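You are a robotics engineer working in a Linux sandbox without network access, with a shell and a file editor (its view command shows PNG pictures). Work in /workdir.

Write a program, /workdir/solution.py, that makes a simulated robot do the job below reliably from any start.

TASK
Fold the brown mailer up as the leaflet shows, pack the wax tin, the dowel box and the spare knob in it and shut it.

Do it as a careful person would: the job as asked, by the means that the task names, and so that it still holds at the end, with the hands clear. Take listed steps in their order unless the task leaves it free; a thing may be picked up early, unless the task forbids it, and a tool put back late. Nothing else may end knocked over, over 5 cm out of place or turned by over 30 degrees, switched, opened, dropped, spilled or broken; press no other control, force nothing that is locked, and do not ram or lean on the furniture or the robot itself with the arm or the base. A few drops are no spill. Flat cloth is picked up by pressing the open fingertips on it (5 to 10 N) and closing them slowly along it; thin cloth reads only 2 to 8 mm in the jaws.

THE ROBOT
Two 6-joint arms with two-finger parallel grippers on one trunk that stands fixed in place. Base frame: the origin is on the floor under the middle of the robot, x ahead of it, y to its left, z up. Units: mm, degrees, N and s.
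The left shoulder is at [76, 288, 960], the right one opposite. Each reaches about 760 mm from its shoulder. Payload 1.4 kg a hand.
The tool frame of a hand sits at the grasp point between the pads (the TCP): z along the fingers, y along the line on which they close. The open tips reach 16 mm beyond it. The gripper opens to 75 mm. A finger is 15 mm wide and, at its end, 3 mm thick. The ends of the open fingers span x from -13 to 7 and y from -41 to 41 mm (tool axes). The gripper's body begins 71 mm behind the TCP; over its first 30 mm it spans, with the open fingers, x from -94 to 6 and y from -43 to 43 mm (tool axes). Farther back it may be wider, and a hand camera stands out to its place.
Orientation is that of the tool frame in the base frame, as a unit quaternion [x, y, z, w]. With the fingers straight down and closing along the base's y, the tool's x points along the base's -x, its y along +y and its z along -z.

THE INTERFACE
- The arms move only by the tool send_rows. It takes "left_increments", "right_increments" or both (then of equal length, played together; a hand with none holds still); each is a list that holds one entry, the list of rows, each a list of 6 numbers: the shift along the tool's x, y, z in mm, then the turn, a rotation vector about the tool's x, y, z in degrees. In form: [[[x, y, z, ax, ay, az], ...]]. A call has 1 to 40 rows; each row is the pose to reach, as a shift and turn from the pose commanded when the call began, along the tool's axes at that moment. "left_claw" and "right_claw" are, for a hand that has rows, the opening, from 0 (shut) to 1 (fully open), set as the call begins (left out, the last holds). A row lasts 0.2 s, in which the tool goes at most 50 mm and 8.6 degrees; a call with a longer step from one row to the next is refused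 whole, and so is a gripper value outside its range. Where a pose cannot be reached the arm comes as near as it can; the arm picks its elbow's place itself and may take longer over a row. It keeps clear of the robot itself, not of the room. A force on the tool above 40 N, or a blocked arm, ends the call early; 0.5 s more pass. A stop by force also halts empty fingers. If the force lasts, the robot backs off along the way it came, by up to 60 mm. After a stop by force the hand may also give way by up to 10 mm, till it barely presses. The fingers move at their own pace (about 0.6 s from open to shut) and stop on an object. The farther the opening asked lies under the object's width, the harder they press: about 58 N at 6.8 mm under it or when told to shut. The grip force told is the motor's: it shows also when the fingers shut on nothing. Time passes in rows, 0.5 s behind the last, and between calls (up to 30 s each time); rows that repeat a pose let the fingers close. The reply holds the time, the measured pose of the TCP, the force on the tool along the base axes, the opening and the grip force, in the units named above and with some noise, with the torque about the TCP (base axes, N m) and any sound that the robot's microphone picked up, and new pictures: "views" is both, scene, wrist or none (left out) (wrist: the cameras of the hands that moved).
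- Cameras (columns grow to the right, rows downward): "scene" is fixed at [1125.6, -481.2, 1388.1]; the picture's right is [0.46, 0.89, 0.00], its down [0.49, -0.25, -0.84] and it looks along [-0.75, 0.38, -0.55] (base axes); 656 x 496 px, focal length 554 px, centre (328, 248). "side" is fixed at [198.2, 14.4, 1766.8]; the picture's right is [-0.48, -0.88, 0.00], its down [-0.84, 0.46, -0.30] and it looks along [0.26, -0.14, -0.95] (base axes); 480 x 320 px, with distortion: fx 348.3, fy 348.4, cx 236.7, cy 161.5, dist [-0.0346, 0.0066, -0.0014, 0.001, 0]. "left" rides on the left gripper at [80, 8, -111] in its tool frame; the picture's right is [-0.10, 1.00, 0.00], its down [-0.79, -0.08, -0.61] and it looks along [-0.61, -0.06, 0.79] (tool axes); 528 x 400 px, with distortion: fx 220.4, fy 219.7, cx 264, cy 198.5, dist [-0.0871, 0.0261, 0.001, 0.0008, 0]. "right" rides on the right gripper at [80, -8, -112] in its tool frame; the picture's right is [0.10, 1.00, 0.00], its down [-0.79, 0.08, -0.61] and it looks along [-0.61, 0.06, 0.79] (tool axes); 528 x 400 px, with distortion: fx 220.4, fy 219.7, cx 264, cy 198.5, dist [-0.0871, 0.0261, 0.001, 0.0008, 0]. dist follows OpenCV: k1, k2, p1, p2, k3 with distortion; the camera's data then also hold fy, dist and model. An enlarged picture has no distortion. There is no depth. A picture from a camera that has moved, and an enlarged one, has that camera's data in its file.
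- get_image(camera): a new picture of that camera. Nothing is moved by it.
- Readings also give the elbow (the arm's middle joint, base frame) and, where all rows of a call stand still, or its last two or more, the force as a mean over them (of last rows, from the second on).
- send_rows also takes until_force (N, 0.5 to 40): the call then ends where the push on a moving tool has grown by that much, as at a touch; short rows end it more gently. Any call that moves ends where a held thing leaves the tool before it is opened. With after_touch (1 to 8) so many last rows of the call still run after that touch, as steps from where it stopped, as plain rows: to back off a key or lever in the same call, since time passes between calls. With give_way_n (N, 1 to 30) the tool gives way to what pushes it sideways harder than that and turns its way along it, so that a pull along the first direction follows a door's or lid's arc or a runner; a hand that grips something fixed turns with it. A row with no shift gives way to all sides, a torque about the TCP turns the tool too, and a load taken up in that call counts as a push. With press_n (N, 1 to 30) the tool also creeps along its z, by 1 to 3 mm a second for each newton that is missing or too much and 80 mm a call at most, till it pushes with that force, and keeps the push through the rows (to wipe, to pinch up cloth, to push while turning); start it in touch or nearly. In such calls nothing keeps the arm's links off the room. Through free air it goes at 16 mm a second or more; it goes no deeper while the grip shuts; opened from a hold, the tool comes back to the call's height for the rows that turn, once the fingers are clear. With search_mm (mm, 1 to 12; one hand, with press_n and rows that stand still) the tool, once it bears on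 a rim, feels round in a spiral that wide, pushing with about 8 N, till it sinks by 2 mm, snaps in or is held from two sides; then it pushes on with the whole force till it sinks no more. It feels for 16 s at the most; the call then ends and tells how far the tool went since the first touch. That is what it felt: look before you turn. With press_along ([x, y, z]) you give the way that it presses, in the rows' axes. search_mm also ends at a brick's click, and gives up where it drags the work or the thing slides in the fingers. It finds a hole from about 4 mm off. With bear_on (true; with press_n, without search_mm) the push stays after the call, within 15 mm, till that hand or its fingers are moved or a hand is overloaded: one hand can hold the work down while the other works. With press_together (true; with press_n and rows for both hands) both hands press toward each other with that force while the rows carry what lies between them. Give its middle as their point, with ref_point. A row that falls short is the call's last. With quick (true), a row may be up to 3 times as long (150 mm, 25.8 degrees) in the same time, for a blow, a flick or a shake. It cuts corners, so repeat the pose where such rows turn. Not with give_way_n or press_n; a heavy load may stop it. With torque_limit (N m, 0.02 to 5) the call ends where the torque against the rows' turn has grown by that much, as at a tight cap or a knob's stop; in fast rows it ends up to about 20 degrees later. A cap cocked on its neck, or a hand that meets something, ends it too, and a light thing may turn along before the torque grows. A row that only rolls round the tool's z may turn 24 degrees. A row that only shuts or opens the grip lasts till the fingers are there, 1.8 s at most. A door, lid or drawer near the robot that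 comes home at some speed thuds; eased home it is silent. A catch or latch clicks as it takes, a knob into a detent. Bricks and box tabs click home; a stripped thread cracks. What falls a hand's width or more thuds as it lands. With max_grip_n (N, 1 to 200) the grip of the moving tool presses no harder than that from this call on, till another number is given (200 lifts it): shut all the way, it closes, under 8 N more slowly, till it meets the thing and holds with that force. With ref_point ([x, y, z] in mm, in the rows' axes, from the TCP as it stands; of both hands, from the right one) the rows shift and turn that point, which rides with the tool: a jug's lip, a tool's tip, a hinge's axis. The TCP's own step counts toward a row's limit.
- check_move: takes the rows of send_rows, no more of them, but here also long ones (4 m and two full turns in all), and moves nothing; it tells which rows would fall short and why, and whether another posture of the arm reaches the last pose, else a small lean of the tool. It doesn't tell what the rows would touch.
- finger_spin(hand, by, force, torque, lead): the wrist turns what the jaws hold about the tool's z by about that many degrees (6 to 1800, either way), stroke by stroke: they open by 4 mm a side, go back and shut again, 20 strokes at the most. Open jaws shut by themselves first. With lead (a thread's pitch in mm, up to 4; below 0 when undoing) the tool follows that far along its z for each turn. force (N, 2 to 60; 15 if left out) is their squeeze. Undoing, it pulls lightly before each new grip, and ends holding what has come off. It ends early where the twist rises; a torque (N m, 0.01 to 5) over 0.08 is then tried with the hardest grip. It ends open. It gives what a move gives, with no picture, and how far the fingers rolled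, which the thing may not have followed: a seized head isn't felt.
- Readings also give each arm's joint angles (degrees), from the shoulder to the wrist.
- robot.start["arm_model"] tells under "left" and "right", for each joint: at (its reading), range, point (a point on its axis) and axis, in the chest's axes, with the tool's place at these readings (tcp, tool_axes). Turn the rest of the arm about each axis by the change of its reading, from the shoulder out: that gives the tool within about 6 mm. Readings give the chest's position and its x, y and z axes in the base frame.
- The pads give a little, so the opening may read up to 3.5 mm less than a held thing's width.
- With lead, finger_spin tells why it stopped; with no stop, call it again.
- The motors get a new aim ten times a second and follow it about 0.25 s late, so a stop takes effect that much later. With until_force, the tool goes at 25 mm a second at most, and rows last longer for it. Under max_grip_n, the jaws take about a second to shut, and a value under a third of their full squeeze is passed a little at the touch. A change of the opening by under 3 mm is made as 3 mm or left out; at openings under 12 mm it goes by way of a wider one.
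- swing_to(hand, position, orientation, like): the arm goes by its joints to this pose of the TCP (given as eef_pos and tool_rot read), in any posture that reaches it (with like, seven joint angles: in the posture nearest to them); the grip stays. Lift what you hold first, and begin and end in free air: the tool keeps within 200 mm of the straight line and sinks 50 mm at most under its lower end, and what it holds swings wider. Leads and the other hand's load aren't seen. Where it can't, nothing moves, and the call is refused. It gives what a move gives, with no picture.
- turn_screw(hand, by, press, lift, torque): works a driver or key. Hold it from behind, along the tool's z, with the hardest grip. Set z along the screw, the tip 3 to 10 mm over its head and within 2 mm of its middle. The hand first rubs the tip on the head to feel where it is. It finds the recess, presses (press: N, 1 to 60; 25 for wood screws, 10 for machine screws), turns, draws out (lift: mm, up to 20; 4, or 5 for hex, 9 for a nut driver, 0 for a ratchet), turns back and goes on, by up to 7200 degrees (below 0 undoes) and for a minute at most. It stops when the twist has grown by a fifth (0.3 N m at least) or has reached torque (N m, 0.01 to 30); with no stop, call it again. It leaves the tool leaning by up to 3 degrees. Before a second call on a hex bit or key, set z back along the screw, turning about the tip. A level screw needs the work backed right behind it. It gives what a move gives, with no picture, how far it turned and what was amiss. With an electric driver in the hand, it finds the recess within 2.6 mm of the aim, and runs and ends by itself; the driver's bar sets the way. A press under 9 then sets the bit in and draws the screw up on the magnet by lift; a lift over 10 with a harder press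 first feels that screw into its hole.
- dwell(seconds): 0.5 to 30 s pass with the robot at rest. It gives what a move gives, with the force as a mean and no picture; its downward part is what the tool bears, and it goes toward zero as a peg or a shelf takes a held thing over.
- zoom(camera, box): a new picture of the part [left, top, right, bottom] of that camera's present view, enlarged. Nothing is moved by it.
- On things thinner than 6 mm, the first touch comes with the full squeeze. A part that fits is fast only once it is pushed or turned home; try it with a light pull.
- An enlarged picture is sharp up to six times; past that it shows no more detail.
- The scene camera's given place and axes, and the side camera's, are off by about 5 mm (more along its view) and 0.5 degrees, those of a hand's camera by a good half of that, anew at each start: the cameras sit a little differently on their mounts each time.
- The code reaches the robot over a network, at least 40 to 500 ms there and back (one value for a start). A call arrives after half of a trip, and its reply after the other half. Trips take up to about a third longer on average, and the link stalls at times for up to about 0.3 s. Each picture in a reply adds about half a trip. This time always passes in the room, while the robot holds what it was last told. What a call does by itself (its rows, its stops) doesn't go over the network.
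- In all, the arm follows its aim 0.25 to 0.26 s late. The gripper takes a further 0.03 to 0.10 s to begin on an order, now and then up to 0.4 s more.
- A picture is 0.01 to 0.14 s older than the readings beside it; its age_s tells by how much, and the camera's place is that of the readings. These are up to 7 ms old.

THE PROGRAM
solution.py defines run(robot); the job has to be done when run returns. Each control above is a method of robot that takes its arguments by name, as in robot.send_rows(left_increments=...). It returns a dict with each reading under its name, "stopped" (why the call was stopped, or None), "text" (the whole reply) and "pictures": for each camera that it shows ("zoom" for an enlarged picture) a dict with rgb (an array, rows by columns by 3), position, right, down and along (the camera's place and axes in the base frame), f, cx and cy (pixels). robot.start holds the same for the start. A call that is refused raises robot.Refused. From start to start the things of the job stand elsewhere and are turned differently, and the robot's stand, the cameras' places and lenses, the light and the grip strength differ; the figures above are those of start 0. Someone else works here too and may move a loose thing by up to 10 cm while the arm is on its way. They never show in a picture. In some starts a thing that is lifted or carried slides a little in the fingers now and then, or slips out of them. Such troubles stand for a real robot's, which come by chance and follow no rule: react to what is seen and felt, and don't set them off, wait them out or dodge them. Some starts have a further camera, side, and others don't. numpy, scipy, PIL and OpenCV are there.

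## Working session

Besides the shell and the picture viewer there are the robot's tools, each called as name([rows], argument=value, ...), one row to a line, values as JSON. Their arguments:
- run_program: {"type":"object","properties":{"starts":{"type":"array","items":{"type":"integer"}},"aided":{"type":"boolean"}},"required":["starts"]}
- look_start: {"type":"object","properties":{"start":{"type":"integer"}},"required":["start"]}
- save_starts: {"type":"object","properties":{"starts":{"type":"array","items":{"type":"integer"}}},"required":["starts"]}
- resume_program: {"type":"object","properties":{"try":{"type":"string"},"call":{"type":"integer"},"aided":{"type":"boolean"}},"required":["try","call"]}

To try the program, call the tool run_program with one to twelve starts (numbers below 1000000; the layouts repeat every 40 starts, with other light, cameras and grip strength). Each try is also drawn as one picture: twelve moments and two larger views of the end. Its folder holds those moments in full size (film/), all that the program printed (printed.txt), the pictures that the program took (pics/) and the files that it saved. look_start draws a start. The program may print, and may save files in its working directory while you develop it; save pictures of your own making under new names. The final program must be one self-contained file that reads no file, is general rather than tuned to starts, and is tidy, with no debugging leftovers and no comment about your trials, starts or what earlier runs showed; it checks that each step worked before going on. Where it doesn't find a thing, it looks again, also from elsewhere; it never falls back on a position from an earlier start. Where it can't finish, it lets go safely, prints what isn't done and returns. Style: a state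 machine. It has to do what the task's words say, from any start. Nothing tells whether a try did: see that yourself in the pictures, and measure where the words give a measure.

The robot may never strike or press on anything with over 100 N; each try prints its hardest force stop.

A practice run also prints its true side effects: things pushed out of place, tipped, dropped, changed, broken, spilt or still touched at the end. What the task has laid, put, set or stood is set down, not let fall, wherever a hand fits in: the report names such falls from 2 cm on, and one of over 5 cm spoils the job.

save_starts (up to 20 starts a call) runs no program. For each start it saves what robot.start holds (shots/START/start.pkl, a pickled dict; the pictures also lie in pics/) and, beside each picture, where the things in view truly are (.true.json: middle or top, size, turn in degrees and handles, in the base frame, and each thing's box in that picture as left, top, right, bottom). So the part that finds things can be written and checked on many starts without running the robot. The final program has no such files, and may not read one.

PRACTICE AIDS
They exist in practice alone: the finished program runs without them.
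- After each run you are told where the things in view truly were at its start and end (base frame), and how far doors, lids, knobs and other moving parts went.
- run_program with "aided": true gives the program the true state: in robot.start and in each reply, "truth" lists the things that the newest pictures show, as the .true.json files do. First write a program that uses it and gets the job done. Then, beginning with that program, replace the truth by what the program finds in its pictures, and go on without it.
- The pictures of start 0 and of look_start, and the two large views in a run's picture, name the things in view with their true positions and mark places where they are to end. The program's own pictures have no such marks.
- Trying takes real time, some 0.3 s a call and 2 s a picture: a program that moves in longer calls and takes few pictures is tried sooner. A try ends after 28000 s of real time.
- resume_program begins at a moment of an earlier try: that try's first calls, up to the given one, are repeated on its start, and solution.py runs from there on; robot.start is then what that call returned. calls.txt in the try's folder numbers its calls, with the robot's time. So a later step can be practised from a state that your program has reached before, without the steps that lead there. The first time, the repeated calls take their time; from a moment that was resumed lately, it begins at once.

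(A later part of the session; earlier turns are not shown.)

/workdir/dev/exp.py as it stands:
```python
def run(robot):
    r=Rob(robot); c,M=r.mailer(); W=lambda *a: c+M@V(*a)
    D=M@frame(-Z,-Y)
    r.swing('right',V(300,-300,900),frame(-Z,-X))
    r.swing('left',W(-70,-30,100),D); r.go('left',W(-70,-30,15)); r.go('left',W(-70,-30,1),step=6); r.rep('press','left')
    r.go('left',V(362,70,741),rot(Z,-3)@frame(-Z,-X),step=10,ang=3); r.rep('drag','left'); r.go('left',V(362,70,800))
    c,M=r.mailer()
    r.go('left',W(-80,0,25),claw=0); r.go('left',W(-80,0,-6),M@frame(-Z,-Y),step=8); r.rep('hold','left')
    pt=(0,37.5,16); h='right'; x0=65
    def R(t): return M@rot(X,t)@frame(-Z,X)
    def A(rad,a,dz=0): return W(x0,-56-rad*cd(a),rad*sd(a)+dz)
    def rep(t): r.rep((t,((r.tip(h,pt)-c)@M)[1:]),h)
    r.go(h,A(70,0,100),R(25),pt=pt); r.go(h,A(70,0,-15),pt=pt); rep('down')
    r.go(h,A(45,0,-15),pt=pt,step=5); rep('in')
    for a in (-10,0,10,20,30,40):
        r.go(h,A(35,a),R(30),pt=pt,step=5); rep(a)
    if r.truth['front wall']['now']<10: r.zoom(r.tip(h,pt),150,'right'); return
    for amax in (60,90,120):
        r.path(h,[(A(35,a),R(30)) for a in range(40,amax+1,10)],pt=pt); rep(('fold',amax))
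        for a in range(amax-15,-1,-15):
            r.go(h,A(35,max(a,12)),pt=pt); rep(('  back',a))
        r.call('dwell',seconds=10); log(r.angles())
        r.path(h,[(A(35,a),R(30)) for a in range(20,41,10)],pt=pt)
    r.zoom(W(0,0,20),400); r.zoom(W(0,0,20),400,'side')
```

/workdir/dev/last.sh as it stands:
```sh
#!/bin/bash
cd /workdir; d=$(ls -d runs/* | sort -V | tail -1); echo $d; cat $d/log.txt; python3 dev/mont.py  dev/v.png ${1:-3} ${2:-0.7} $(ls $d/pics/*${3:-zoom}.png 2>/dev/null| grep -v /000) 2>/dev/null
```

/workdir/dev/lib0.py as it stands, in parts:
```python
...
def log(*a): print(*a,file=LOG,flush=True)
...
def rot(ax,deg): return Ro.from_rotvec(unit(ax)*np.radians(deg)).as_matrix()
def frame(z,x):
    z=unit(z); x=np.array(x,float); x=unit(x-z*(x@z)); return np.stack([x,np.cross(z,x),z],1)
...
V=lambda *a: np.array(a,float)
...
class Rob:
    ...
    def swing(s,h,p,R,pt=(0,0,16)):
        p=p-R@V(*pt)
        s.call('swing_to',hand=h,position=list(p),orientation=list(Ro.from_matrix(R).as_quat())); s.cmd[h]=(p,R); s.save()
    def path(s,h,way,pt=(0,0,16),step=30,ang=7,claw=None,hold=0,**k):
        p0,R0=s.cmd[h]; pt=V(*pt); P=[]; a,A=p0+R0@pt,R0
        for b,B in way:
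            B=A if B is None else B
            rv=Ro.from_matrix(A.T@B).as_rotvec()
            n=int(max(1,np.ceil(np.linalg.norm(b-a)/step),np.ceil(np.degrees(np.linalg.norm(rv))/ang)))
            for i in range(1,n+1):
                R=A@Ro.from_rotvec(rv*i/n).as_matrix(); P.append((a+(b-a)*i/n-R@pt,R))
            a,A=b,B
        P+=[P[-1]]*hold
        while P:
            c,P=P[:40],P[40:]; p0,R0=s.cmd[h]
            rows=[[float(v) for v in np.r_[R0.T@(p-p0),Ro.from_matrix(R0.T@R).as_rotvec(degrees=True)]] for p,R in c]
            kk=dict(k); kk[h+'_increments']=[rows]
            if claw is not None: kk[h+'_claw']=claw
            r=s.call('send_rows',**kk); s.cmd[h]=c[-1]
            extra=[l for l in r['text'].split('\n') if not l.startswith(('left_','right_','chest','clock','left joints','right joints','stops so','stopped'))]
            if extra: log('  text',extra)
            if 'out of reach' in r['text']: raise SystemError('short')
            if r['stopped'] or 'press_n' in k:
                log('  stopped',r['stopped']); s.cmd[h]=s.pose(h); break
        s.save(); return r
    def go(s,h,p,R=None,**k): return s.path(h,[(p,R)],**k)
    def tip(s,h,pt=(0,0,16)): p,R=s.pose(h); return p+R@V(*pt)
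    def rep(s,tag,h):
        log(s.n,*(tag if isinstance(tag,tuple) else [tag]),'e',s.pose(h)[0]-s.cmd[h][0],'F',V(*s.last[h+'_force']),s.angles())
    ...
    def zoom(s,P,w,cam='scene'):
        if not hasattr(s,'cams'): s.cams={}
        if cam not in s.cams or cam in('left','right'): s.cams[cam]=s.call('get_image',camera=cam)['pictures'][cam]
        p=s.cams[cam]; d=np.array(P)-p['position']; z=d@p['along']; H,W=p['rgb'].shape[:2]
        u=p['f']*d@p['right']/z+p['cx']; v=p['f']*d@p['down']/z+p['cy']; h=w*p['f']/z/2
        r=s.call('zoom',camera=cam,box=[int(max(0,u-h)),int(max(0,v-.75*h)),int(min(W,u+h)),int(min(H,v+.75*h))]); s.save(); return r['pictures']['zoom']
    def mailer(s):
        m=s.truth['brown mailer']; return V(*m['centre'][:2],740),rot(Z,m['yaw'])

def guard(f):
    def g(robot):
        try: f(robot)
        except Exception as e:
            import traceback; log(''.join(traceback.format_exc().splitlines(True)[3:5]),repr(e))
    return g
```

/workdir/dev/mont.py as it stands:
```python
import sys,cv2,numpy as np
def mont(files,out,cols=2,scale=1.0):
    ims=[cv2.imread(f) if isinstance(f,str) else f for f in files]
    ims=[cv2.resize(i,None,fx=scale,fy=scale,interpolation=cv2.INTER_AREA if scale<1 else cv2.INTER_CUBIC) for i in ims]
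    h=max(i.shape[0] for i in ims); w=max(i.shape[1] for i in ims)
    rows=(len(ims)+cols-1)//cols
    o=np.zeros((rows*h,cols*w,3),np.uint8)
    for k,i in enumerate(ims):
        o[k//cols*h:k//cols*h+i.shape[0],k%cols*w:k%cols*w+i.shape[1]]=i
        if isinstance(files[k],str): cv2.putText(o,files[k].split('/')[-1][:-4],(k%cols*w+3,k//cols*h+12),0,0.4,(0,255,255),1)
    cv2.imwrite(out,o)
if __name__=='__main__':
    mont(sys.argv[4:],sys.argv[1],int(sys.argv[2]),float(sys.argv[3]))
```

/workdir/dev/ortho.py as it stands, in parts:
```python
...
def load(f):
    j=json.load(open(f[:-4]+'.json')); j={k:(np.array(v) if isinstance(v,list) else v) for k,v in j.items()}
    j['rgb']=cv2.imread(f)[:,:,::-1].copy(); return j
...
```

run_program(starts=[3], aided=true)

```text
start 3: the program crashed; ended at 2 s after 2 calls; force stops 0; side effects: none; picture: runs/011_start3/film.png
truly, at the start (base frame, mm): brown mailer middle [489.0, -19.0, 741.0], turned -82.0 degrees; wax tin middle [566.0, 342.0, 750.0], turned -134.0 degrees; brown mailer inside top [493.0, -18.0, 742.0], turned -82.0 degrees; dowel box middle [570.0, -324.0, 750.0], turned -114.0 degrees; spare knob middle [504.0, -441.0, 751.0], turned 94.0 degrees; brown mailer left front ear middle [392.0, 86.0, 741.0], turned to -0.0 degrees (shut 90.0, open 0.0); brown mailer left outer wall middle [472.0, 103.0, 741.0], turned to 0.0 degrees (shut 90.0, open 0.0); brown mailer left wall top middle [468.0, 132.0, 741.0], turned to 0.0 degrees (shut 90.0, open 0.0); brown mailer front wall middle [408.0, -31.0, 741.0], turned to 0.0 degrees (shut 90.0, open 0.0); brown mailer right front ear middle [426.0, -147.0, 741.0], turned to -0.0 degrees (shut 90.0, open 0.0); brown mailer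 left inner wall middle [463.0, 161.0, 741.0], turned to 0.0 degrees (shut 90.0, open 0.0); brown mailer right wall top middle [511.0, -169.0, 741.0], turned to 0.0 degrees (shut 90.0, open 0.0); brown mailer right inner wall middle [515.0, -198.0, 741.0], turned to 0.0 degrees (shut 90.0, open 0.0); brown mailer right outer wall middle [507.0, -140.0, 741.0], turned to 0.0 degrees (shut 90.0, open 0.0); brown mailer left back ear middle [553.0, 110.0, 741.0], turned to 0.0 degrees (shut 90.0, open 0.0); brown mailer back wall middle [572.0, -7.0, 741.0], turned to -0.0 degrees (shut 90.0, open 0.0)
truly, at the end (base frame, mm): brown mailer middle [489.0, -19.0, 741.0], turned -82.0 degrees; wax tin middle [566.0, 342.0, 750.0], turned -134.0 degrees; brown mailer inside top [493.0, -18.0, 742.0], turned -82.0 degrees; dowel box middle [570.0, -324.0, 750.0], turned -114.0 degrees; spare knob middle [504.0, -441.0, 751.0], turned 94.0 degrees; brown mailer left front ear middle [392.0, 86.0, 741.0], turned to -0.0 degrees (shut 90.0, open 0.0); brown mailer left outer wall middle [472.0, 103.0, 741.0], turned to 0.0 degrees (shut 90.0, open 0.0); brown mailer left wall top middle [468.0, 132.0, 741.0], turned to 0.0 degrees (shut 90.0, open 0.0); brown mailer front wall middle [408.0, -31.0, 741.0], turned to 0.0 degrees (shut 90.0, open 0.0); brown mailer left inner wall middle [463.0, 161.0, 741.0], turned to 0.0 degrees (shut 90.0, open 0.0); brown mailer right front ear middle [426.0, -147.0, 741.0], turned to -0.0 degrees (shut 90.0, open 0.0); brown mailer right inner wall middle [515.0, -198.0, 741.0], turned to 0.0 degrees (shut 90.0, open 0.0); brown mailer right wall top middle [511.0, -169.0, 741.0], turned to 0.0 degrees (shut 90.0, open 0.0); brown mailer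 left back ear middle [553.0, 110.0, 741.0], turned to 0.0 degrees (shut 90.0, open 0.0); brown mailer right outer wall middle [507.0, -140.0, 741.0], turned to 0.0 degrees (shut 90.0, open 0.0); brown mailer back wall middle [572.0, -7.0, 741.0], turned to -0.0 degrees (shut 90.0, open 0.0)
truly, parts that move: brown mailer left front ear turns from 90 (shut) to 0 (open) degrees: -0 at the start, -0 to -0 on the way, -0 at the end; brown mailer left outer wall turns from 90 (shut) to 0 (open) degrees: 0 at the start, 0 to 0 on the way, 0 at the end; brown mailer left wall top turns from 90 (shut) to 0 (open) degrees: 0 at the start, 0 to 0 on the way, 0 at the end; brown mailer front wall turns from 90 (shut) to 0 (open) degrees: 0 at the start, 0 to 0 on the way, 0 at the end; brown mailer right front ear turns from 90 (shut) to 0 (open) degrees: -0 at the start, -0 to -0 on the way, -0 at the end; brown mailer left inner wall turns from 90 (shut) to 0 (open) degrees: 0 at the start, 0 to 0 on the way, 0 at the end; brown mailer right wall top turns from 90 (shut) to 0 (open) degrees: 0 at the start, 0 to 0 on the way, 0 at the end; brown mailer right inner wall turns from 90 (shut) to 0 (open) degrees: 0 at the start, 0 to 0 on the way, 0 at the end
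Traceback (most recent call last):
  File "solution.py", line 97, in run
    r.swing('left',W(0,30,100),D); r.go('left',W(0,30,15)); r.go('left',W(0,30,1),step=6); r.rep('press','left')
    ~~~~~~~^^^^^^^^^^^^^^^^^^^^^^
  File "solution.py", line 55, in swing
    s.call('swing_to',hand=h,position=list(p),orientation=list(Ro.from_matrix(R).as_quat())); s.cmd[h]=(p,R); s.save()
    ~~~~~~^^^^^^^^^^^^^^^^^^^^^^^^^^^^^^^^^^^^^^^^^^^^^^^^^^^^^^^^^^^^^^^^^^^^^^^^^^^^^^^^^^
  File "solution.py", line 49, in call
    r=getattr(s.r,name)(**k); s.n+=1; s.take(r); return r
Refused: it found no way there; nothing moved
```

```bash
/workdir/dev/last.sh 2 1
```

```text
runs/011_start3ls: cannot access 'runs/011_start3/pics/*zoom.png': No such file or directory
Traceback (most recent call last):
  File "/workdir/dev/mont.py", line 13, in <module>
    mont(sys.argv[4:],sys.argv[1],int(sys.argv[2]),float(sys.argv[3]))
    ~~~~^^^^^^^^^^^^^^^^^^^^^^^^^^^^^^^^^^^^^^^^^^^^^^^^^^^^^^^^^^^^^^
  File "/workdir/dev/mont.py", line 5, in mont
    h=max(i.shape[0] for i in ims); w=max(i.shape[1] for i in ims)
ValueError: max() iterable argument is empty
```

```bash
cd /workdir; python3 - <<'E'
s=open('dev/exp.py').read()
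s=s.replace("W(0,30,","W(-70,-30,").replace("V(418,0,","V(362,70,")
open('dev/exp.py','w').write(s)
s=open('dev/lib0.py').read()
s+='''
def guard(f):
    def g(robot):
        try: f(robot)
        except Exception as e:
            import traceback; log(''.join(traceback.format_exc().splitlines(True)[3:5]),repr(e))
    return g
'''
open('dev/lib0.py','w').write(s)
E
cat > dev/mk.sh <<'E'
cd /workdir; (cat dev/lib0.py dev/exp.py; echo "run=guard(run)") > solution.py
E
sed -i 's/; python3 dev.mont.py\(.*\)$/; python3 dev\/mont.py \1 2>\/dev\/null/; s/png | grep/png 2>\/dev\/null| grep/' dev/last.sh; sh dev/mk.sh
for g in egl osmesa; do MUJOCO_GL=$g python3 -c "
import mujoco
m=mujoco.MjModel.from_xml_string('<mujoco><worldbody><geom size=\"1\"/></worldbody></mujoco>');r=mujoco.Renderer(m);print('ok')" 2>&1 | tail -1; done
```

```text
AttributeError: 'NoneType' object has no attribute 'eglQueryString'
AttributeError: 'NoneType' object has no attribute 'glGetError'
```

run_program(starts=[3], aided=true)

```text
start 3: the program ran to its end; ended at 35 s after 19 calls; force stops 4, the hardest at 44 N; side effects: care box is still touched; picture: runs/012_start3/film.png
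truly, at the start (base frame, mm): brown mailer middle [489.0, -19.0, 741.0], turned -82.0 degrees; wax tin middle [566.0, 342.0, 750.0], turned -134.0 degrees; brown mailer inside top [493.0, -18.0, 742.0], turned -82.0 degrees; dowel box middle [570.0, -324.0, 750.0], turned -114.0 degrees; spare knob middle [504.0, -441.0, 751.0], turned 94.0 degrees; brown mailer left front ear middle [392.0, 86.0, 741.0], turned to -0.0 degrees (shut 90.0, open 0.0); brown mailer left outer wall middle [472.0, 103.0, 741.0], turned to 0.0 degrees (shut 90.0, open 0.0); brown mailer left wall top middle [468.0, 132.0, 741.0], turned to 0.0 degrees (shut 90.0, open 0.0); brown mailer front wall middle [408.0, -31.0, 741.0], turned to 0.0 degrees (shut 90.0, open 0.0); brown mailer right front ear middle [426.0, -147.0, 741.0], turned to -0.0 degrees (shut 90.0, open 0.0); brown mailer left inner wall middle [463.0, 161.0, 741.0], turned to 0.0 degrees (shut 90.0, open 0.0); brown mailer right wall top middle [511.0, -169.0, 741.0], turned to 0.0 degrees (shut 90.0, open 0.0); brown mailer right inner wall middle [515.0, -198.0, 741.0], turned to 0.0 degrees (shut 90.0, open 0.0); brown mailer right outer wall middle [507.0, -140.0, 741.0], turned to 0.0 degrees (shut 90.0, open 0.0); brown mailer left back ear middle [553.0, 110.0, 741.0], turned to 0.0 degrees (shut 90.0, open 0.0); brown mailer back wall middle [572.0, -7.0, 741.0], turned to -0.0 degrees (shut 90.0, open 0.0)
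truly, at the end (base frame, mm): brown mailer middle [435.0, -11.0, 741.0], turned -83.0 degrees; wax tin middle [566.0, 342.0, 750.0], turned -134.0 degrees; brown mailer inside top [439.0, -11.0, 742.0], turned -83.0 degrees; dowel box middle [570.0, -324.0, 750.0], turned -114.0 degrees; spare knob middle [504.0, -441.0, 751.0], turned 94.0 degrees; brown mailer left outer wall middle [419.0, 111.0, 741.0], turned to 0.0 degrees (shut 90.0, open 0.0); brown mailer right front ear middle [370.0, -139.0, 741.0], turned to 0.0 degrees (shut 90.0, open 0.0); brown mailer left wall top middle [415.0, 140.0, 741.0], turned to 0.1 degrees (shut 90.0, open 0.0); brown mailer front wall middle [353.0, -22.0, 741.0], turned to 0.0 degrees (shut 90.0, open 0.0); brown mailer left back ear middle [501.0, 116.0, 741.0], turned to 0.0 degrees (shut 90.0, open 0.0); brown mailer left front ear middle [339.0, 95.0, 741.0], turned to 0.0 degrees (shut 90.0, open 0.0); brown mailer left inner wall middle [412.0, 168.0, 741.0], turned to -0.0 degrees (shut 90.0, open 0.0); brown mailer right outer wall middle [451.0, -133.0, 741.0], turned to 0.0 degrees (shut 90.0, open 0.0); brown mailer back wall middle [518.0, 0.0, 741.0], turned to -0.0 degrees (shut 90.0, open 0.0); brown mailer right wall top middle [455.0, -162.0, 741.0], turned to -0.0 degrees (shut 90.0, open 0.0); brown mailer right inner wall middle [459.0, -191.0, 741.0], turned to -0.0 degrees (shut 90.0, open 0.0)
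truly, parts that move: brown mailer left front ear turns from 90 (shut) to 0 (open) degrees: -0 at the start, -0 to -0 on the way, 0 at the end; brown mailer left outer wall turns from 90 (shut) to 0 (open) degrees: 0 at the start, 0 to 0 on the way, 0 at the end; brown mailer left wall top turns from 90 (shut) to 0 (open) degrees: 0 at the start, 0 to 0.1 on the way, 0.1 at the end; brown mailer front wall turns from 90 (shut) to 0 (open) degrees: 0 at the start, 0 to 0.1 on the way, 0 at the end; brown mailer right front ear turns from 90 (shut) to 0 (open) degrees: -0 at the start, -0 to -0 on the way, 0 at the end; brown mailer left inner wall turns from 90 (shut) to 0 (open) degrees: 0 at the start, 0 to 0 on the way, -0 at the end; brown mailer right wall top turns from 90 (shut) to 0 (open) degrees: 0 at the start, 0 to 0 on the way, -0 at the end; brown mailer right inner wall turns from 90 (shut) to 0 (open) degrees: 0 at the start, 0 to 0 on the way, -0 at the end
```

```bash
/workdir/dev/last.sh 2 1
```

```text
runs/012_start3
4 press e [-0.6 -1.   4.1] F [ 2.5 -1.3  6.9] 489,-19,741,-82 
5 drag e [15.3 -9.6  3.1] F [4.2 0.1 8.9] 436,-11,741,-83 
8 hold e [-0.3 -0.6  8.2] F [ 1.9 -1.1 14.8] 435,-11,741,-83 
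  stopped stopped in row 4 (right hand): the force on the tool passed its limit at 43 N (the readings are from after the stop); the commanded pose is now the measured one
10 down [-126.     3.6] e [0. 0. 0.] F [-1.4  1.6  2.8] 435,-11,741,-83 
  stopped stopped in row 6 (right hand): the force on the tool passed its limit at 44 N (the readings are from after the stop); the commanded pose is now the measured one
11 in [-125.9    2.9] e [0. 0. 0.] F [-1.   1.8  2.6] 435,-11,741,-83 
  stopped stopped in row 7 (right hand): the force on the tool passed its limit at 41 N (the readings are from after the stop); the commanded pose is now the measured one
12 -10 [-126.     2.5] e [0. 0. 0.] F [-2.4  0.5  8.4] 435,-11,741,-83 
  stopped stopped in row 8 (right hand): the force on the tool passed its limit at 41 N (the readings are from after the stop); the commanded pose is now the measured one
13 0 [-128.8    0.3] e [0. 0. 0.] F [-1.1  0.9  1.7] 435,-11,741,-83 
14 10 [-126.1   -3.2] e [-30.  -11.9 -13.1] F [-14.2   1.2  11.5] 435,-11,741,-83 
15 20 [-125.5   -1.9] e [-30.9 -11.6 -17.9] F [-11.5   0.2   0.3] 435,-11,741,-83 
16 30 [-124.7   -0.2] e [-32.3 -11.7 -22. ] F [-9.6 -0.6 -8.2] 435,-11,741,-83 
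17 40 [-124.9    3.8] e [-35.6 -12.4 -23.3] F [ -9.4  -2.3 -10.1] 435,-11,741,-83 
```

```bash
cd /workdir; python3 - <<'E'
s=open('dev/exp.py').read()
a=s.index("    r.swing('left',W(-70"); b=s.index("    r.go('left',W(-80,0,25)")
s=s[:a]+"""    r.swing('left',W(-70,-30,100),D)
    for g in (V(-70,-30,0),V(-20,10,0),V(0,40,0)):
        c,M=r.mailer()
        r.go('left',c+M@g+20*Z,M@frame(-Z,-Y)); r.go('left',c+M@g+2*Z,step=6)
        t=V(378,0,742)+rot(Z,-90)@g
        r.go('left',t,frame(-Z,-X),step=10,ang=3); r.rep('drag','left'); r.go('left',t+30*Z)
    c,M=r.mailer()
"""+s[b:]
open('dev/exp.py','w').write(s)
s=open('dev/lib0.py').read()
s=s.replace("if 'out of reach' in r['text']:","if 'out of reach' in r['text'] or 'passed its limit' in r['text']:")
open('dev/lib0.py','w').write(s)
E
sh dev/mk.sh
```

```text
(no output)
```

run_program(starts=[3], aided=true)

```text
start 3: the program ran to its end; ended at 109 s after 56 calls; force stops 0; side effects: care box is still touched; picture: runs/013_start3/film.png
truly, at the start (base frame, mm): brown mailer middle [489.0, -19.0, 741.0], turned -82.0 degrees; wax tin middle [566.0, 342.0, 750.0], turned -134.0 degrees; brown mailer inside top [493.0, -18.0, 742.0], turned -82.0 degrees; dowel box middle [570.0, -324.0, 750.0], turned -114.0 degrees; spare knob middle [504.0, -441.0, 751.0], turned 94.0 degrees; brown mailer left front ear middle [392.0, 86.0, 741.0], turned to -0.0 degrees (shut 90.0, open 0.0); brown mailer left outer wall middle [472.0, 103.0, 741.0], turned to 0.0 degrees (shut 90.0, open 0.0); brown mailer left wall top middle [468.0, 132.0, 741.0], turned to 0.0 degrees (shut 90.0, open 0.0); brown mailer front wall middle [408.0, -31.0, 741.0], turned to 0.0 degrees (shut 90.0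, open 0.0); brown mailer right front ear middle [426.0, -147.0, 741.0], turned to -0.0 degrees (shut 90.0, open 0.0); brown mailer left inner wall middle [463.0, 161.0, 741.0], turned to 0.0 degrees (shut 90.0, open 0.0); brown mailer right wall top middle [511.0, -169.0, 741.0], turned to 0.0 degrees (shut 90.0, open 0.0); brown mailer right inner wall middle [515.0, -198.0, 741.0], turned to 0.0 degrees (shut 90.0, open 0.0); brown mailer right outer wall middle [507.0, -140.0, 741.0], turned to 0.0 degrees (shut 90.0, open 0.0); brown mailer left back ear middle [553.0, 110.0, 741.0], turned to 0.0 degrees (shut 90.0, open 0.0); brown mailer back wall middle [572.0, -7.0, 741.0], turned to -0.0 degrees (shut 90.0, open 0.0)
truly, at the end (base frame, mm): brown mailer middle [420.0, -4.0, 741.0], turned -67.0 degrees; wax tin middle [566.0, 342.0, 750.0], turned -134.0 degrees; brown mailer inside top [423.0, -3.0, 742.0], turned -67.0 degrees; dowel box middle [570.0, -324.0, 750.0], turned -114.0 degrees; spare knob middle [504.0, -441.0, 751.0], turned 94.0 degrees; brown mailer left outer wall middle [371.0, 109.0, 741.0], turned to 0.4 degrees (shut 90.0, open 0.0); brown mailer front wall middle [345.0, -37.0, 749.0], turned to 18.0 degrees (shut 90.0, open 0.0); brown mailer left wall top middle [360.0, 135.0, 741.0], turned to 0.0 degrees (shut 90.0, open 0.0); brown mailer right front ear middle [393.0, -144.0, 749.0], turned to 0.0 degrees (shut 90.0, open 0.0); brown mailer left front ear middle [300.0, 72.0, 749.0], turned to 1.3 degrees (shut 90.0, open 0.0); brown mailer left back ear middle [448.0, 136.0, 742.0], turned to 1.2 degrees (shut 90.0, open 0.0); brown mailer left inner wall middle [348.0, 162.0, 742.0], turned to -0.0 degrees (shut 90.0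, open 0.0); brown mailer back wall middle [496.0, 28.0, 741.0], turned to 0.0 degrees (shut 90.0, open 0.0); brown mailer right outer wall middle [468.0, -117.0, 741.0], turned to 0.0 degrees (shut 90.0, open 0.0); brown mailer right wall top middle [480.0, -144.0, 741.0], turned to 0.0 degrees (shut 90.0, open 0.0); brown mailer left lid wing middle [530.0, 160.0, 741.0], turned to 1.3 degrees (shut 90.0, open 0.0)
truly, parts that move: brown mailer left front ear turns from 90 (shut) to 0 (open) degrees: -0 at the start, -0 to 3.3 on the way, 1.3 at the end; brown mailer left outer wall turns from 90 (shut) to 0 (open) degrees: 0 at the start, 0 to 7.2 on the way, 0.4 at the end; brown mailer left wall top turns from 90 (shut) to 0 (open) degrees: 0 at the start, 0 to 0.1 on the way, 0 at the end; brown mailer front wall turns from 90 (shut) to 0 (open) degrees: 0 at the start, 0 to 42.1 on the way, 18 at the end; brown mailer right front ear turns from 90 (shut) to 0 (open) degrees: -0 at the start, -0 to -0 on the way, 0 at the end; brown mailer left inner wall turns from 90 (shut) to 0 (open) degrees: 0 at the start, 0 to 0 on the way, -0 at the end; brown mailer right wall top turns from 90 (shut) to 0 (open) degrees: 0 at the start, 0 to 0 on the way, 0 at the end; brown mailer right inner wall turns from 90 (shut) to 0 (open) degrees: 0 at the start, 0 to 0 on the way, 0 at the end
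```

```bash
/workdir/dev/last.sh 2 1
```

```text
runs/013_start3
5 drag e [11.5 -7.9  2.6] F [ 3.8 -1.8  7.4] 426,-11,741,-80 
9 drag e [11.5 -8.6  3.4] F [ 4.  -0.9  7.8] 401,-10,741,-82 
13 drag e [10.2 -6.   4.2] F [ 4.4 -0.3  7.3] 391,-9,741,-83 
16 hold e [-0.7 -0.4  8.4] F [ 2.5 -1.4 16.2] 391,-9,741,-83 
18 down [-126.4  -14. ] e [-0.6  1.2  1.1] F [0.9 0.5 0.1] 391,-9,741,-83 
19 in [-104.7  -15.7] e [-3.2 -1.1 -1. ] F [-1.1 -1.1  0.8] 391,-9,741,-83 
20 -10 [-99.7  -9.6] e [-7.6 -3.7 -4.4] F [-1.6 -0.2 -0.3] 393,-9,741,-82 fw=5
21 0 [-98.9  -4.3] e [-6.5 -3.6 -5.1] F [ 0.   0.5 -1.3] 393,-9,742,-82 low=1 fw=8 lbe=1
22 10 [-98.1   1.9] e [-6.2 -3.5 -5. ] F [-0.8 -0.5 -1.6] 393,-9,745,-82 low=2 fw=10 lbe=2
23 20 [-97.    7.3] e [-6.6 -3.6 -5.6] F [-1.1 -0.7 -1.9] 394,-9,747,-82 lfe=1 low=4 fw=12 lbe=3
24 30 [-96.1  12.2] e [-8.  -3.8 -6.3] F [-2.4 -0.9 -2.4] 394,-9,749,-82 lfe=1 low=5 fw=14 lbe=4
25 40 [-94.1  16.7] e [-9.3 -4.8 -6.9] F [-2.1 -1.  -2.4] 395,-9,751,-81 lfe=3 low=6 fw=15 lbe=6 bw=1
26 ('fold', 60) [-87.7  24.5] e [-11.5  -8.1  -7.2] F [-4.2 -4.1 -1. ] 398,-10,753,-79 lfe=3 low=7 fw=20 lbe=7 bw=1
27 ('  back', 45) [-89.4  22.1] e [-6.7 -6.2 -3.7] F [-1.2 -1.4 -0.5] 398,-10,752,-79 lfe=3 low=7 fw=19 lbe=6 bw=1
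28 ('  back', 30) [-92.2  15.7] e [-4.4 -5.5 -2.4] F [-1.3 -0.4 -0.7] 398,-10,748,-79 lfe=1 low=4 fw=16 lbe=4
29 ('  back', 15) [-94.    8.1] e [-3.2 -3.6 -1.5] F [ 0.1 -1.3 -0.6] 398,-10,742,-79 lfe=1 low=1 fw=14 lbe=1
30 ('  back', 0) [-94.5   6.1] e [-3.4 -3.4 -1.6] F [-1.5 -0.1 -1.7] 398,-10,741,-79 lfe=1 low=1 fw=14 lbe=1
398,-10,741,-79 lfe=1 low=1 fw=13 lbe=1
33 ('fold', 90) [-70.2  30.3] e [-11.2 -10.6  -6.1] F [-3.4 -3.3  1.1] 405,-10,741,-76 lfe=1 low=1 fw=42 lbe=1
34 ('  back', 75) [-73.3  30.7] e [-6.2 -7.7 -4. ] F [ 0.8 -0.6 -1.3] 405,-10,742,-76 lfe=1 low=1 fw=40 lbe=1
35 ('  back', 60) [-78.7  28.2] e [-3.8 -5.4 -2.7] F [-0.2 -0.6 -1.6] 405,-10,742,-75 lfe=1 low=1 fw=34 lbe=1
36 ('  back', 45) [-83.6  24.2] e [-2.  -3.3 -1. ] F [ 0.3 -0.1 -0.4] 405,-10,741,-75 lfe=1 low=1 fw=26 lbe=1
37 ('  back', 30) [-87.4  17.4] e [-0.7 -1.5 -0.2] F [0.2 0.4 0.4] 405,-10,741,-75 lfe=1 low=1 fw=18 lbe=1
38 ('  back', 15) [-89.7   9.2] e [ 0.1 -0.3  0.1] F [ 1.  -0.2  0.3] 405,-10,741,-75 lfe=1 low=1 fw=18 lbe=1
39 ('  back', 0) [-89.7   7.8] e [ 0.5 -0.2  0.5] F [ 0.7  0.4 -0.2] 405,-10,741,-75 lfe=1 low=1 fw=18 lbe=1
405,-10,741,-75 lfe=1 low=1 fw=18 lbe=1
42 ('fold', 120) [-50.5  26.3] e [-9.4 -9.4 -5.2] F [-2.6 -2.3 -0.7] 420,-5,741,-67 lfe=1 fw=36 lbe=1
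43 ('  back', 105) [-54.5  30.2] e [-5.8 -5.8 -4.4] F [-0.4 -1.2 -1.2] 420,-4,741,-67 lfe=1 fw=34 lbe=1
44 ('  back', 90) [-57.5  34.1] e [-1.  -1.4 -1.1] F [ 1.2  0.2 -1.1] 420,-4,741,-67 lfe=1 fw=18 lbe=1
45 ('  back', 75) [-65.1  33.2] e [ 0.2 -0.6 -0.7] F [ 0.8  0.7 -0.3] 420,-4,741,-67 lfe=1 fw=18 lbe=1
46 ('  back', 60) [-73.6  29.7] e [ 0.  -0.5 -0.6] F [ 1.4 -0.2 -0.7] 420,-4,741,-67 lfe=1 fw=18 lbe=1
47 ('  back', 45) [-80.9  24.7] e [-0.1 -0.5 -0.1] F [ 0.  -0.6  0.6] 420,-4,741,-67 lfe=1 fw=18 lbe=1 llw=1
48 ('  back', 30) [-86.   17.8] e [0.3 0.3 0.3] F [0.  0.1 0.1] 420,-4,741,-67 lfe=1 fw=18 lbe=1 llw=1
49 ('  back', 15) [-89.6   8.9] e [ 0.2 -0.2 -0.2] F [-0.8  0.2  1.1] 420,-4,741,-67 lfe=1 fw=18 lbe=1 llw=1
50 ('  back', 0) [-90.    7.6] e [0.2 0.  0.3] F [ 0.5 -0.6  1.3] 420,-4,741,-67 lfe=1 fw=18 lbe=1 llw=1
420,-4,741,-67 lfe=1 fw=18 lbe=1 llw=1
```

```bash
cd /workdir
cat > dev/exp.py <<'E'
def run(robot):
    r=Rob(robot); h='left'
    r.swing('right',V(300,-300,900),frame(-Z,-X))
    def setup():
        global o,u,R0,s
        c,M=r.mailer(); o=c+M@V(25,-56,0); u=-M[:,1]; R0=frame(-Z,-M[:,0]); s=np.sign(R0[:,1]@u)
    setup()
    R=lambda t: rot(np.cross(u,Z),t)@R0
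    def rep(t):
        d=r.tip(h)-o
        r.rep((t,V(d@u,d[2]),'w',r.last[h+'_gripper_width'],r.last[h+'_grip_force'],'M%.2f'%(V(*r.last[h+'_moment'])@np.cross(u,Z))),h)
    pi=(0,-s*34,16)
    r.go(h,o-8*u+30*Z,R(0),pt=pi,claw=68/75)
    t=-1.5
    for z in range(2,-25,-3):
        r.go(h,o-8*u+z*Z,R(t),pt=pi,step=10)
        if r.last[h+'_force'][2]>22: break
    rep(('press',z))
    for i in range(6):
        e=V(*r.last[h+'_moment'])@np.cross(u,Z)/r.last[h+'_force'][2]*1000
        if -29<e<-18: break
        t+=np.clip((e+24)*.06,-1,1.5) if e>-29 else -1; r.go(h,o-8*u+z*Z,R(t),pt=pi); rep(('tilt',round(t,1)))
    r.go(h,o-8*u+z*Z,pt=pi,claw=0,max_grip_n=10,hold=5); rep('grip'); r.zoom(r.tip(h),130,h)
    p=r.cmd[h][0]+r.cmd[h][1]@V(0,0,16); w=r.last[h+'_gripper_width']; pi=(0,-s*w/2,16)
    for t in (15,50):
        r.go(h,o-8*u+z*Z,R(t),pt=pi); rep(t)
    r.zoom(r.tip(h),130,h)
    if r.truth['front wall']['now']<15: return
    r.go(h,o-12*u+8*Z,R(50),pt=pi,claw=1,hold=3); rep('open')
    r.go(h,o+25*u+70*Z,R(0)); rep('away')
E
sh dev/mk.sh
```

```text
(no output)
```

run_program(starts=[9], aided=true)

```text
start 9: the program ran to its end; ended at 21 s after 17 calls; force stops 0; side effects: care box front is still touched; picture: runs/014_start9/film.png
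truly, at the start (base frame, mm): brown mailer middle [321.0, 111.0, 741.0], turned -61.0 degrees; wax tin middle [451.0, 451.0, 750.0], turned 166.0 degrees; brown mailer inside top [325.0, 113.0, 742.0], turned -61.0 degrees; dowel box middle [268.0, -310.0, 750.0], turned -151.0 degrees; spare knob middle [451.0, -114.0, 751.0], turned 59.0 degrees; brown mailer left back ear middle [336.0, 254.0, 741.0], turned to 0.0 degrees (shut 90.0, open 0.0); brown mailer back wall middle [394.0, 151.0, 741.0], turned to -0.0 degrees (shut 90.0, open 0.0); brown mailer left outer wall middle [263.0, 219.0, 741.0], turned to -0.0 degrees (shut 90.0, open 0.0); brown mailer left wall top middle [249.0, 245.0, 741.0], turned to 0.0 degrees (shut 90.0, open 0.0); brown mailer left lid wing middle [416.0, 285.0, 741.0], turned to 0.0 degrees (shut 90.0, open 0.0); brown mailer right front ear middle [306.0, -31.0, 741.0], turned to -0.0 degrees (shut 90.0, open 0.0); brown mailer left inner wall middle [235.0, 270.0, 741.0], turned to 0.0 degrees (shut 90.0, open 0.0); brown mailer lid middle [466.0, 190.0, 741.0], turned to -0.0 degrees (shut 90.0, open 0.0); brown mailer right inner wall middle [408.0, -48.0, 741.0], turned to 0.0 degrees (shut 90.0, open 0.0); brown mailer left front ear middle [193.0, 176.0, 741.0], turned to -0.0 degrees (shut 90.0, open 0.0); brown mailer right wall top middle [394.0, -23.0, 741.0], turned to 0.0 degrees (shut 90.0, open 0.0)
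truly, at the end (base frame, mm): brown mailer middle [331.0, 120.0, 741.0], turned -56.0 degrees; wax tin middle [451.0, 451.0, 750.0], turned 166.0 degrees; brown mailer inside top [334.0, 122.0, 742.0], turned -56.0 degrees; dowel box middle [268.0, -310.0, 750.0], turned -151.0 degrees; spare knob middle [451.0, -114.0, 751.0], turned 59.0 degrees; brown mailer front wall middle [262.0, 74.0, 741.0], turned to 0.0 degrees (shut 90.0, open 0.0); brown mailer right front ear middle [328.0, -23.0, 741.0], turned to 0.1 degrees (shut 90.0, open 0.0); brown mailer right outer wall middle [399.0, 17.0, 741.0], turned to 0.0 degrees (shut 90.0, open 0.0); brown mailer back wall middle [400.0, 166.0, 741.0], turned to -0.0 degrees (shut 90.0, open 0.0); brown mailer left front ear middle [198.0, 173.0, 741.0], turned to 0.0 degrees (shut 90.0, open 0.0); brown mailer right wall top middle [415.0, -7.0, 741.0], turned to -0.0 degrees (shut 90.0, open 0.0); brown mailer left outer wall middle [263.0, 222.0, 741.0], turned to 0.0 degrees (shut 90.0, open 0.0); brown mailer right back ear middle [464.0, 67.0, 741.0], turned to 0.0 degrees (shut 90.0, open 0.0); brown mailer right inner wall middle [431.0, -31.0, 741.0], turned to -0.0 degrees (shut 90.0, open 0.0); brown mailer left wall top middle [247.0, 247.0, 741.0], turned to -0.0 degrees (shut 90.0, open 0.0); brown mailer left back ear middle [333.0, 263.0, 741.0], turned to 0.0 degrees (shut 90.0, open 0.0)
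truly, parts that move: brown mailer left back ear turns from 90 (shut) to 0 (open) degrees: 0 at the start, 0 to 0 on the way, 0 at the end; brown mailer back wall turns from 90 (shut) to 0 (open) degrees: -0 at the start, -0.1 to -0 on the way, -0 at the end; brown mailer left outer wall turns from 90 (shut) to 0 (open) degrees: -0 at the start, -0 to -0 on the way, 0 at the end; brown mailer left wall top turns from 90 (shut) to 0 (open) degrees: 0 at the start, 0 to 0 on the way, -0 at the end; brown mailer left lid wing turns from 90 (shut) to 0 (open) degrees: 0 at the start, 0 to 0 on the way, 0 at the end; brown mailer right front ear turns from 90 (shut) to 0 (open) degrees: -0 at the start, -0 to 0.1 on the way, 0.1 at the end; brown mailer left inner wall turns from 90 (shut) to 0 (open) degrees: 0 at the start, 0 to 0 on the way, 0 at the end; brown mailer lid turns from 90 (shut) to 0 (open) degrees: -0 at the start, -0 to -0 on the way, -0 at the end
```

```bash
/workdir/dev/last.sh 2 0.8
```

```text
runs/014_start9
6 ('press', -7) [27.   2.4] w 67.6 0.1 M0.82 e [-1.6  1.2 10.3] F [ 2.1 -0.1 26.5] 321,111,741,-61 
7 ('tilt', np.float64(0.0)) [27.1  2.1] w 67.6 0.0 M0.65 e [-1.2  0.4  9.1] F [ 2.9 -0.8 23.8] 321,111,741,-61 
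8 ('tilt', np.float64(1.5)) [25.4  2.3] w 67.6 0.0 M-0.07 e [0.2 0.6 8.4] F [ 1.7 -2.2 22.7] 321,111,741,-61 
9 ('tilt', np.float64(2.8)) [25.1  2.8] w 67.6 0.1 M-0.74 e [0.5 0.5 8.2] F [-2.2 -4.8 21.4] 321,111,741,-61 
10 ('tilt', np.float64(1.8)) [25.3  2.4] w 67.6 0.0 M-0.59 e [0.4 0.7 8.4] F [-1.1 -3.4 21.7] 321,111,741,-61 
11 grip [24.5  2.4] w 14.8 5.7 M-0.04 e [0.1 2.8 8.4] F [ 0.7 -1.5 20.6] 321,111,741,-61 
14 15 [14.8  2.5] w 0.0 0.4 M0.08 e [-14.5  -3.8   7.2] F [-1.7 -1.3 10. ] 322,113,741,-61 
15 50 [0.1 3.9] w 0.0 0.8 M-0.01 e [-3.5 -0.2  4.9] F [-2.1  0.3  1.7] 331,120,741,-56 
```

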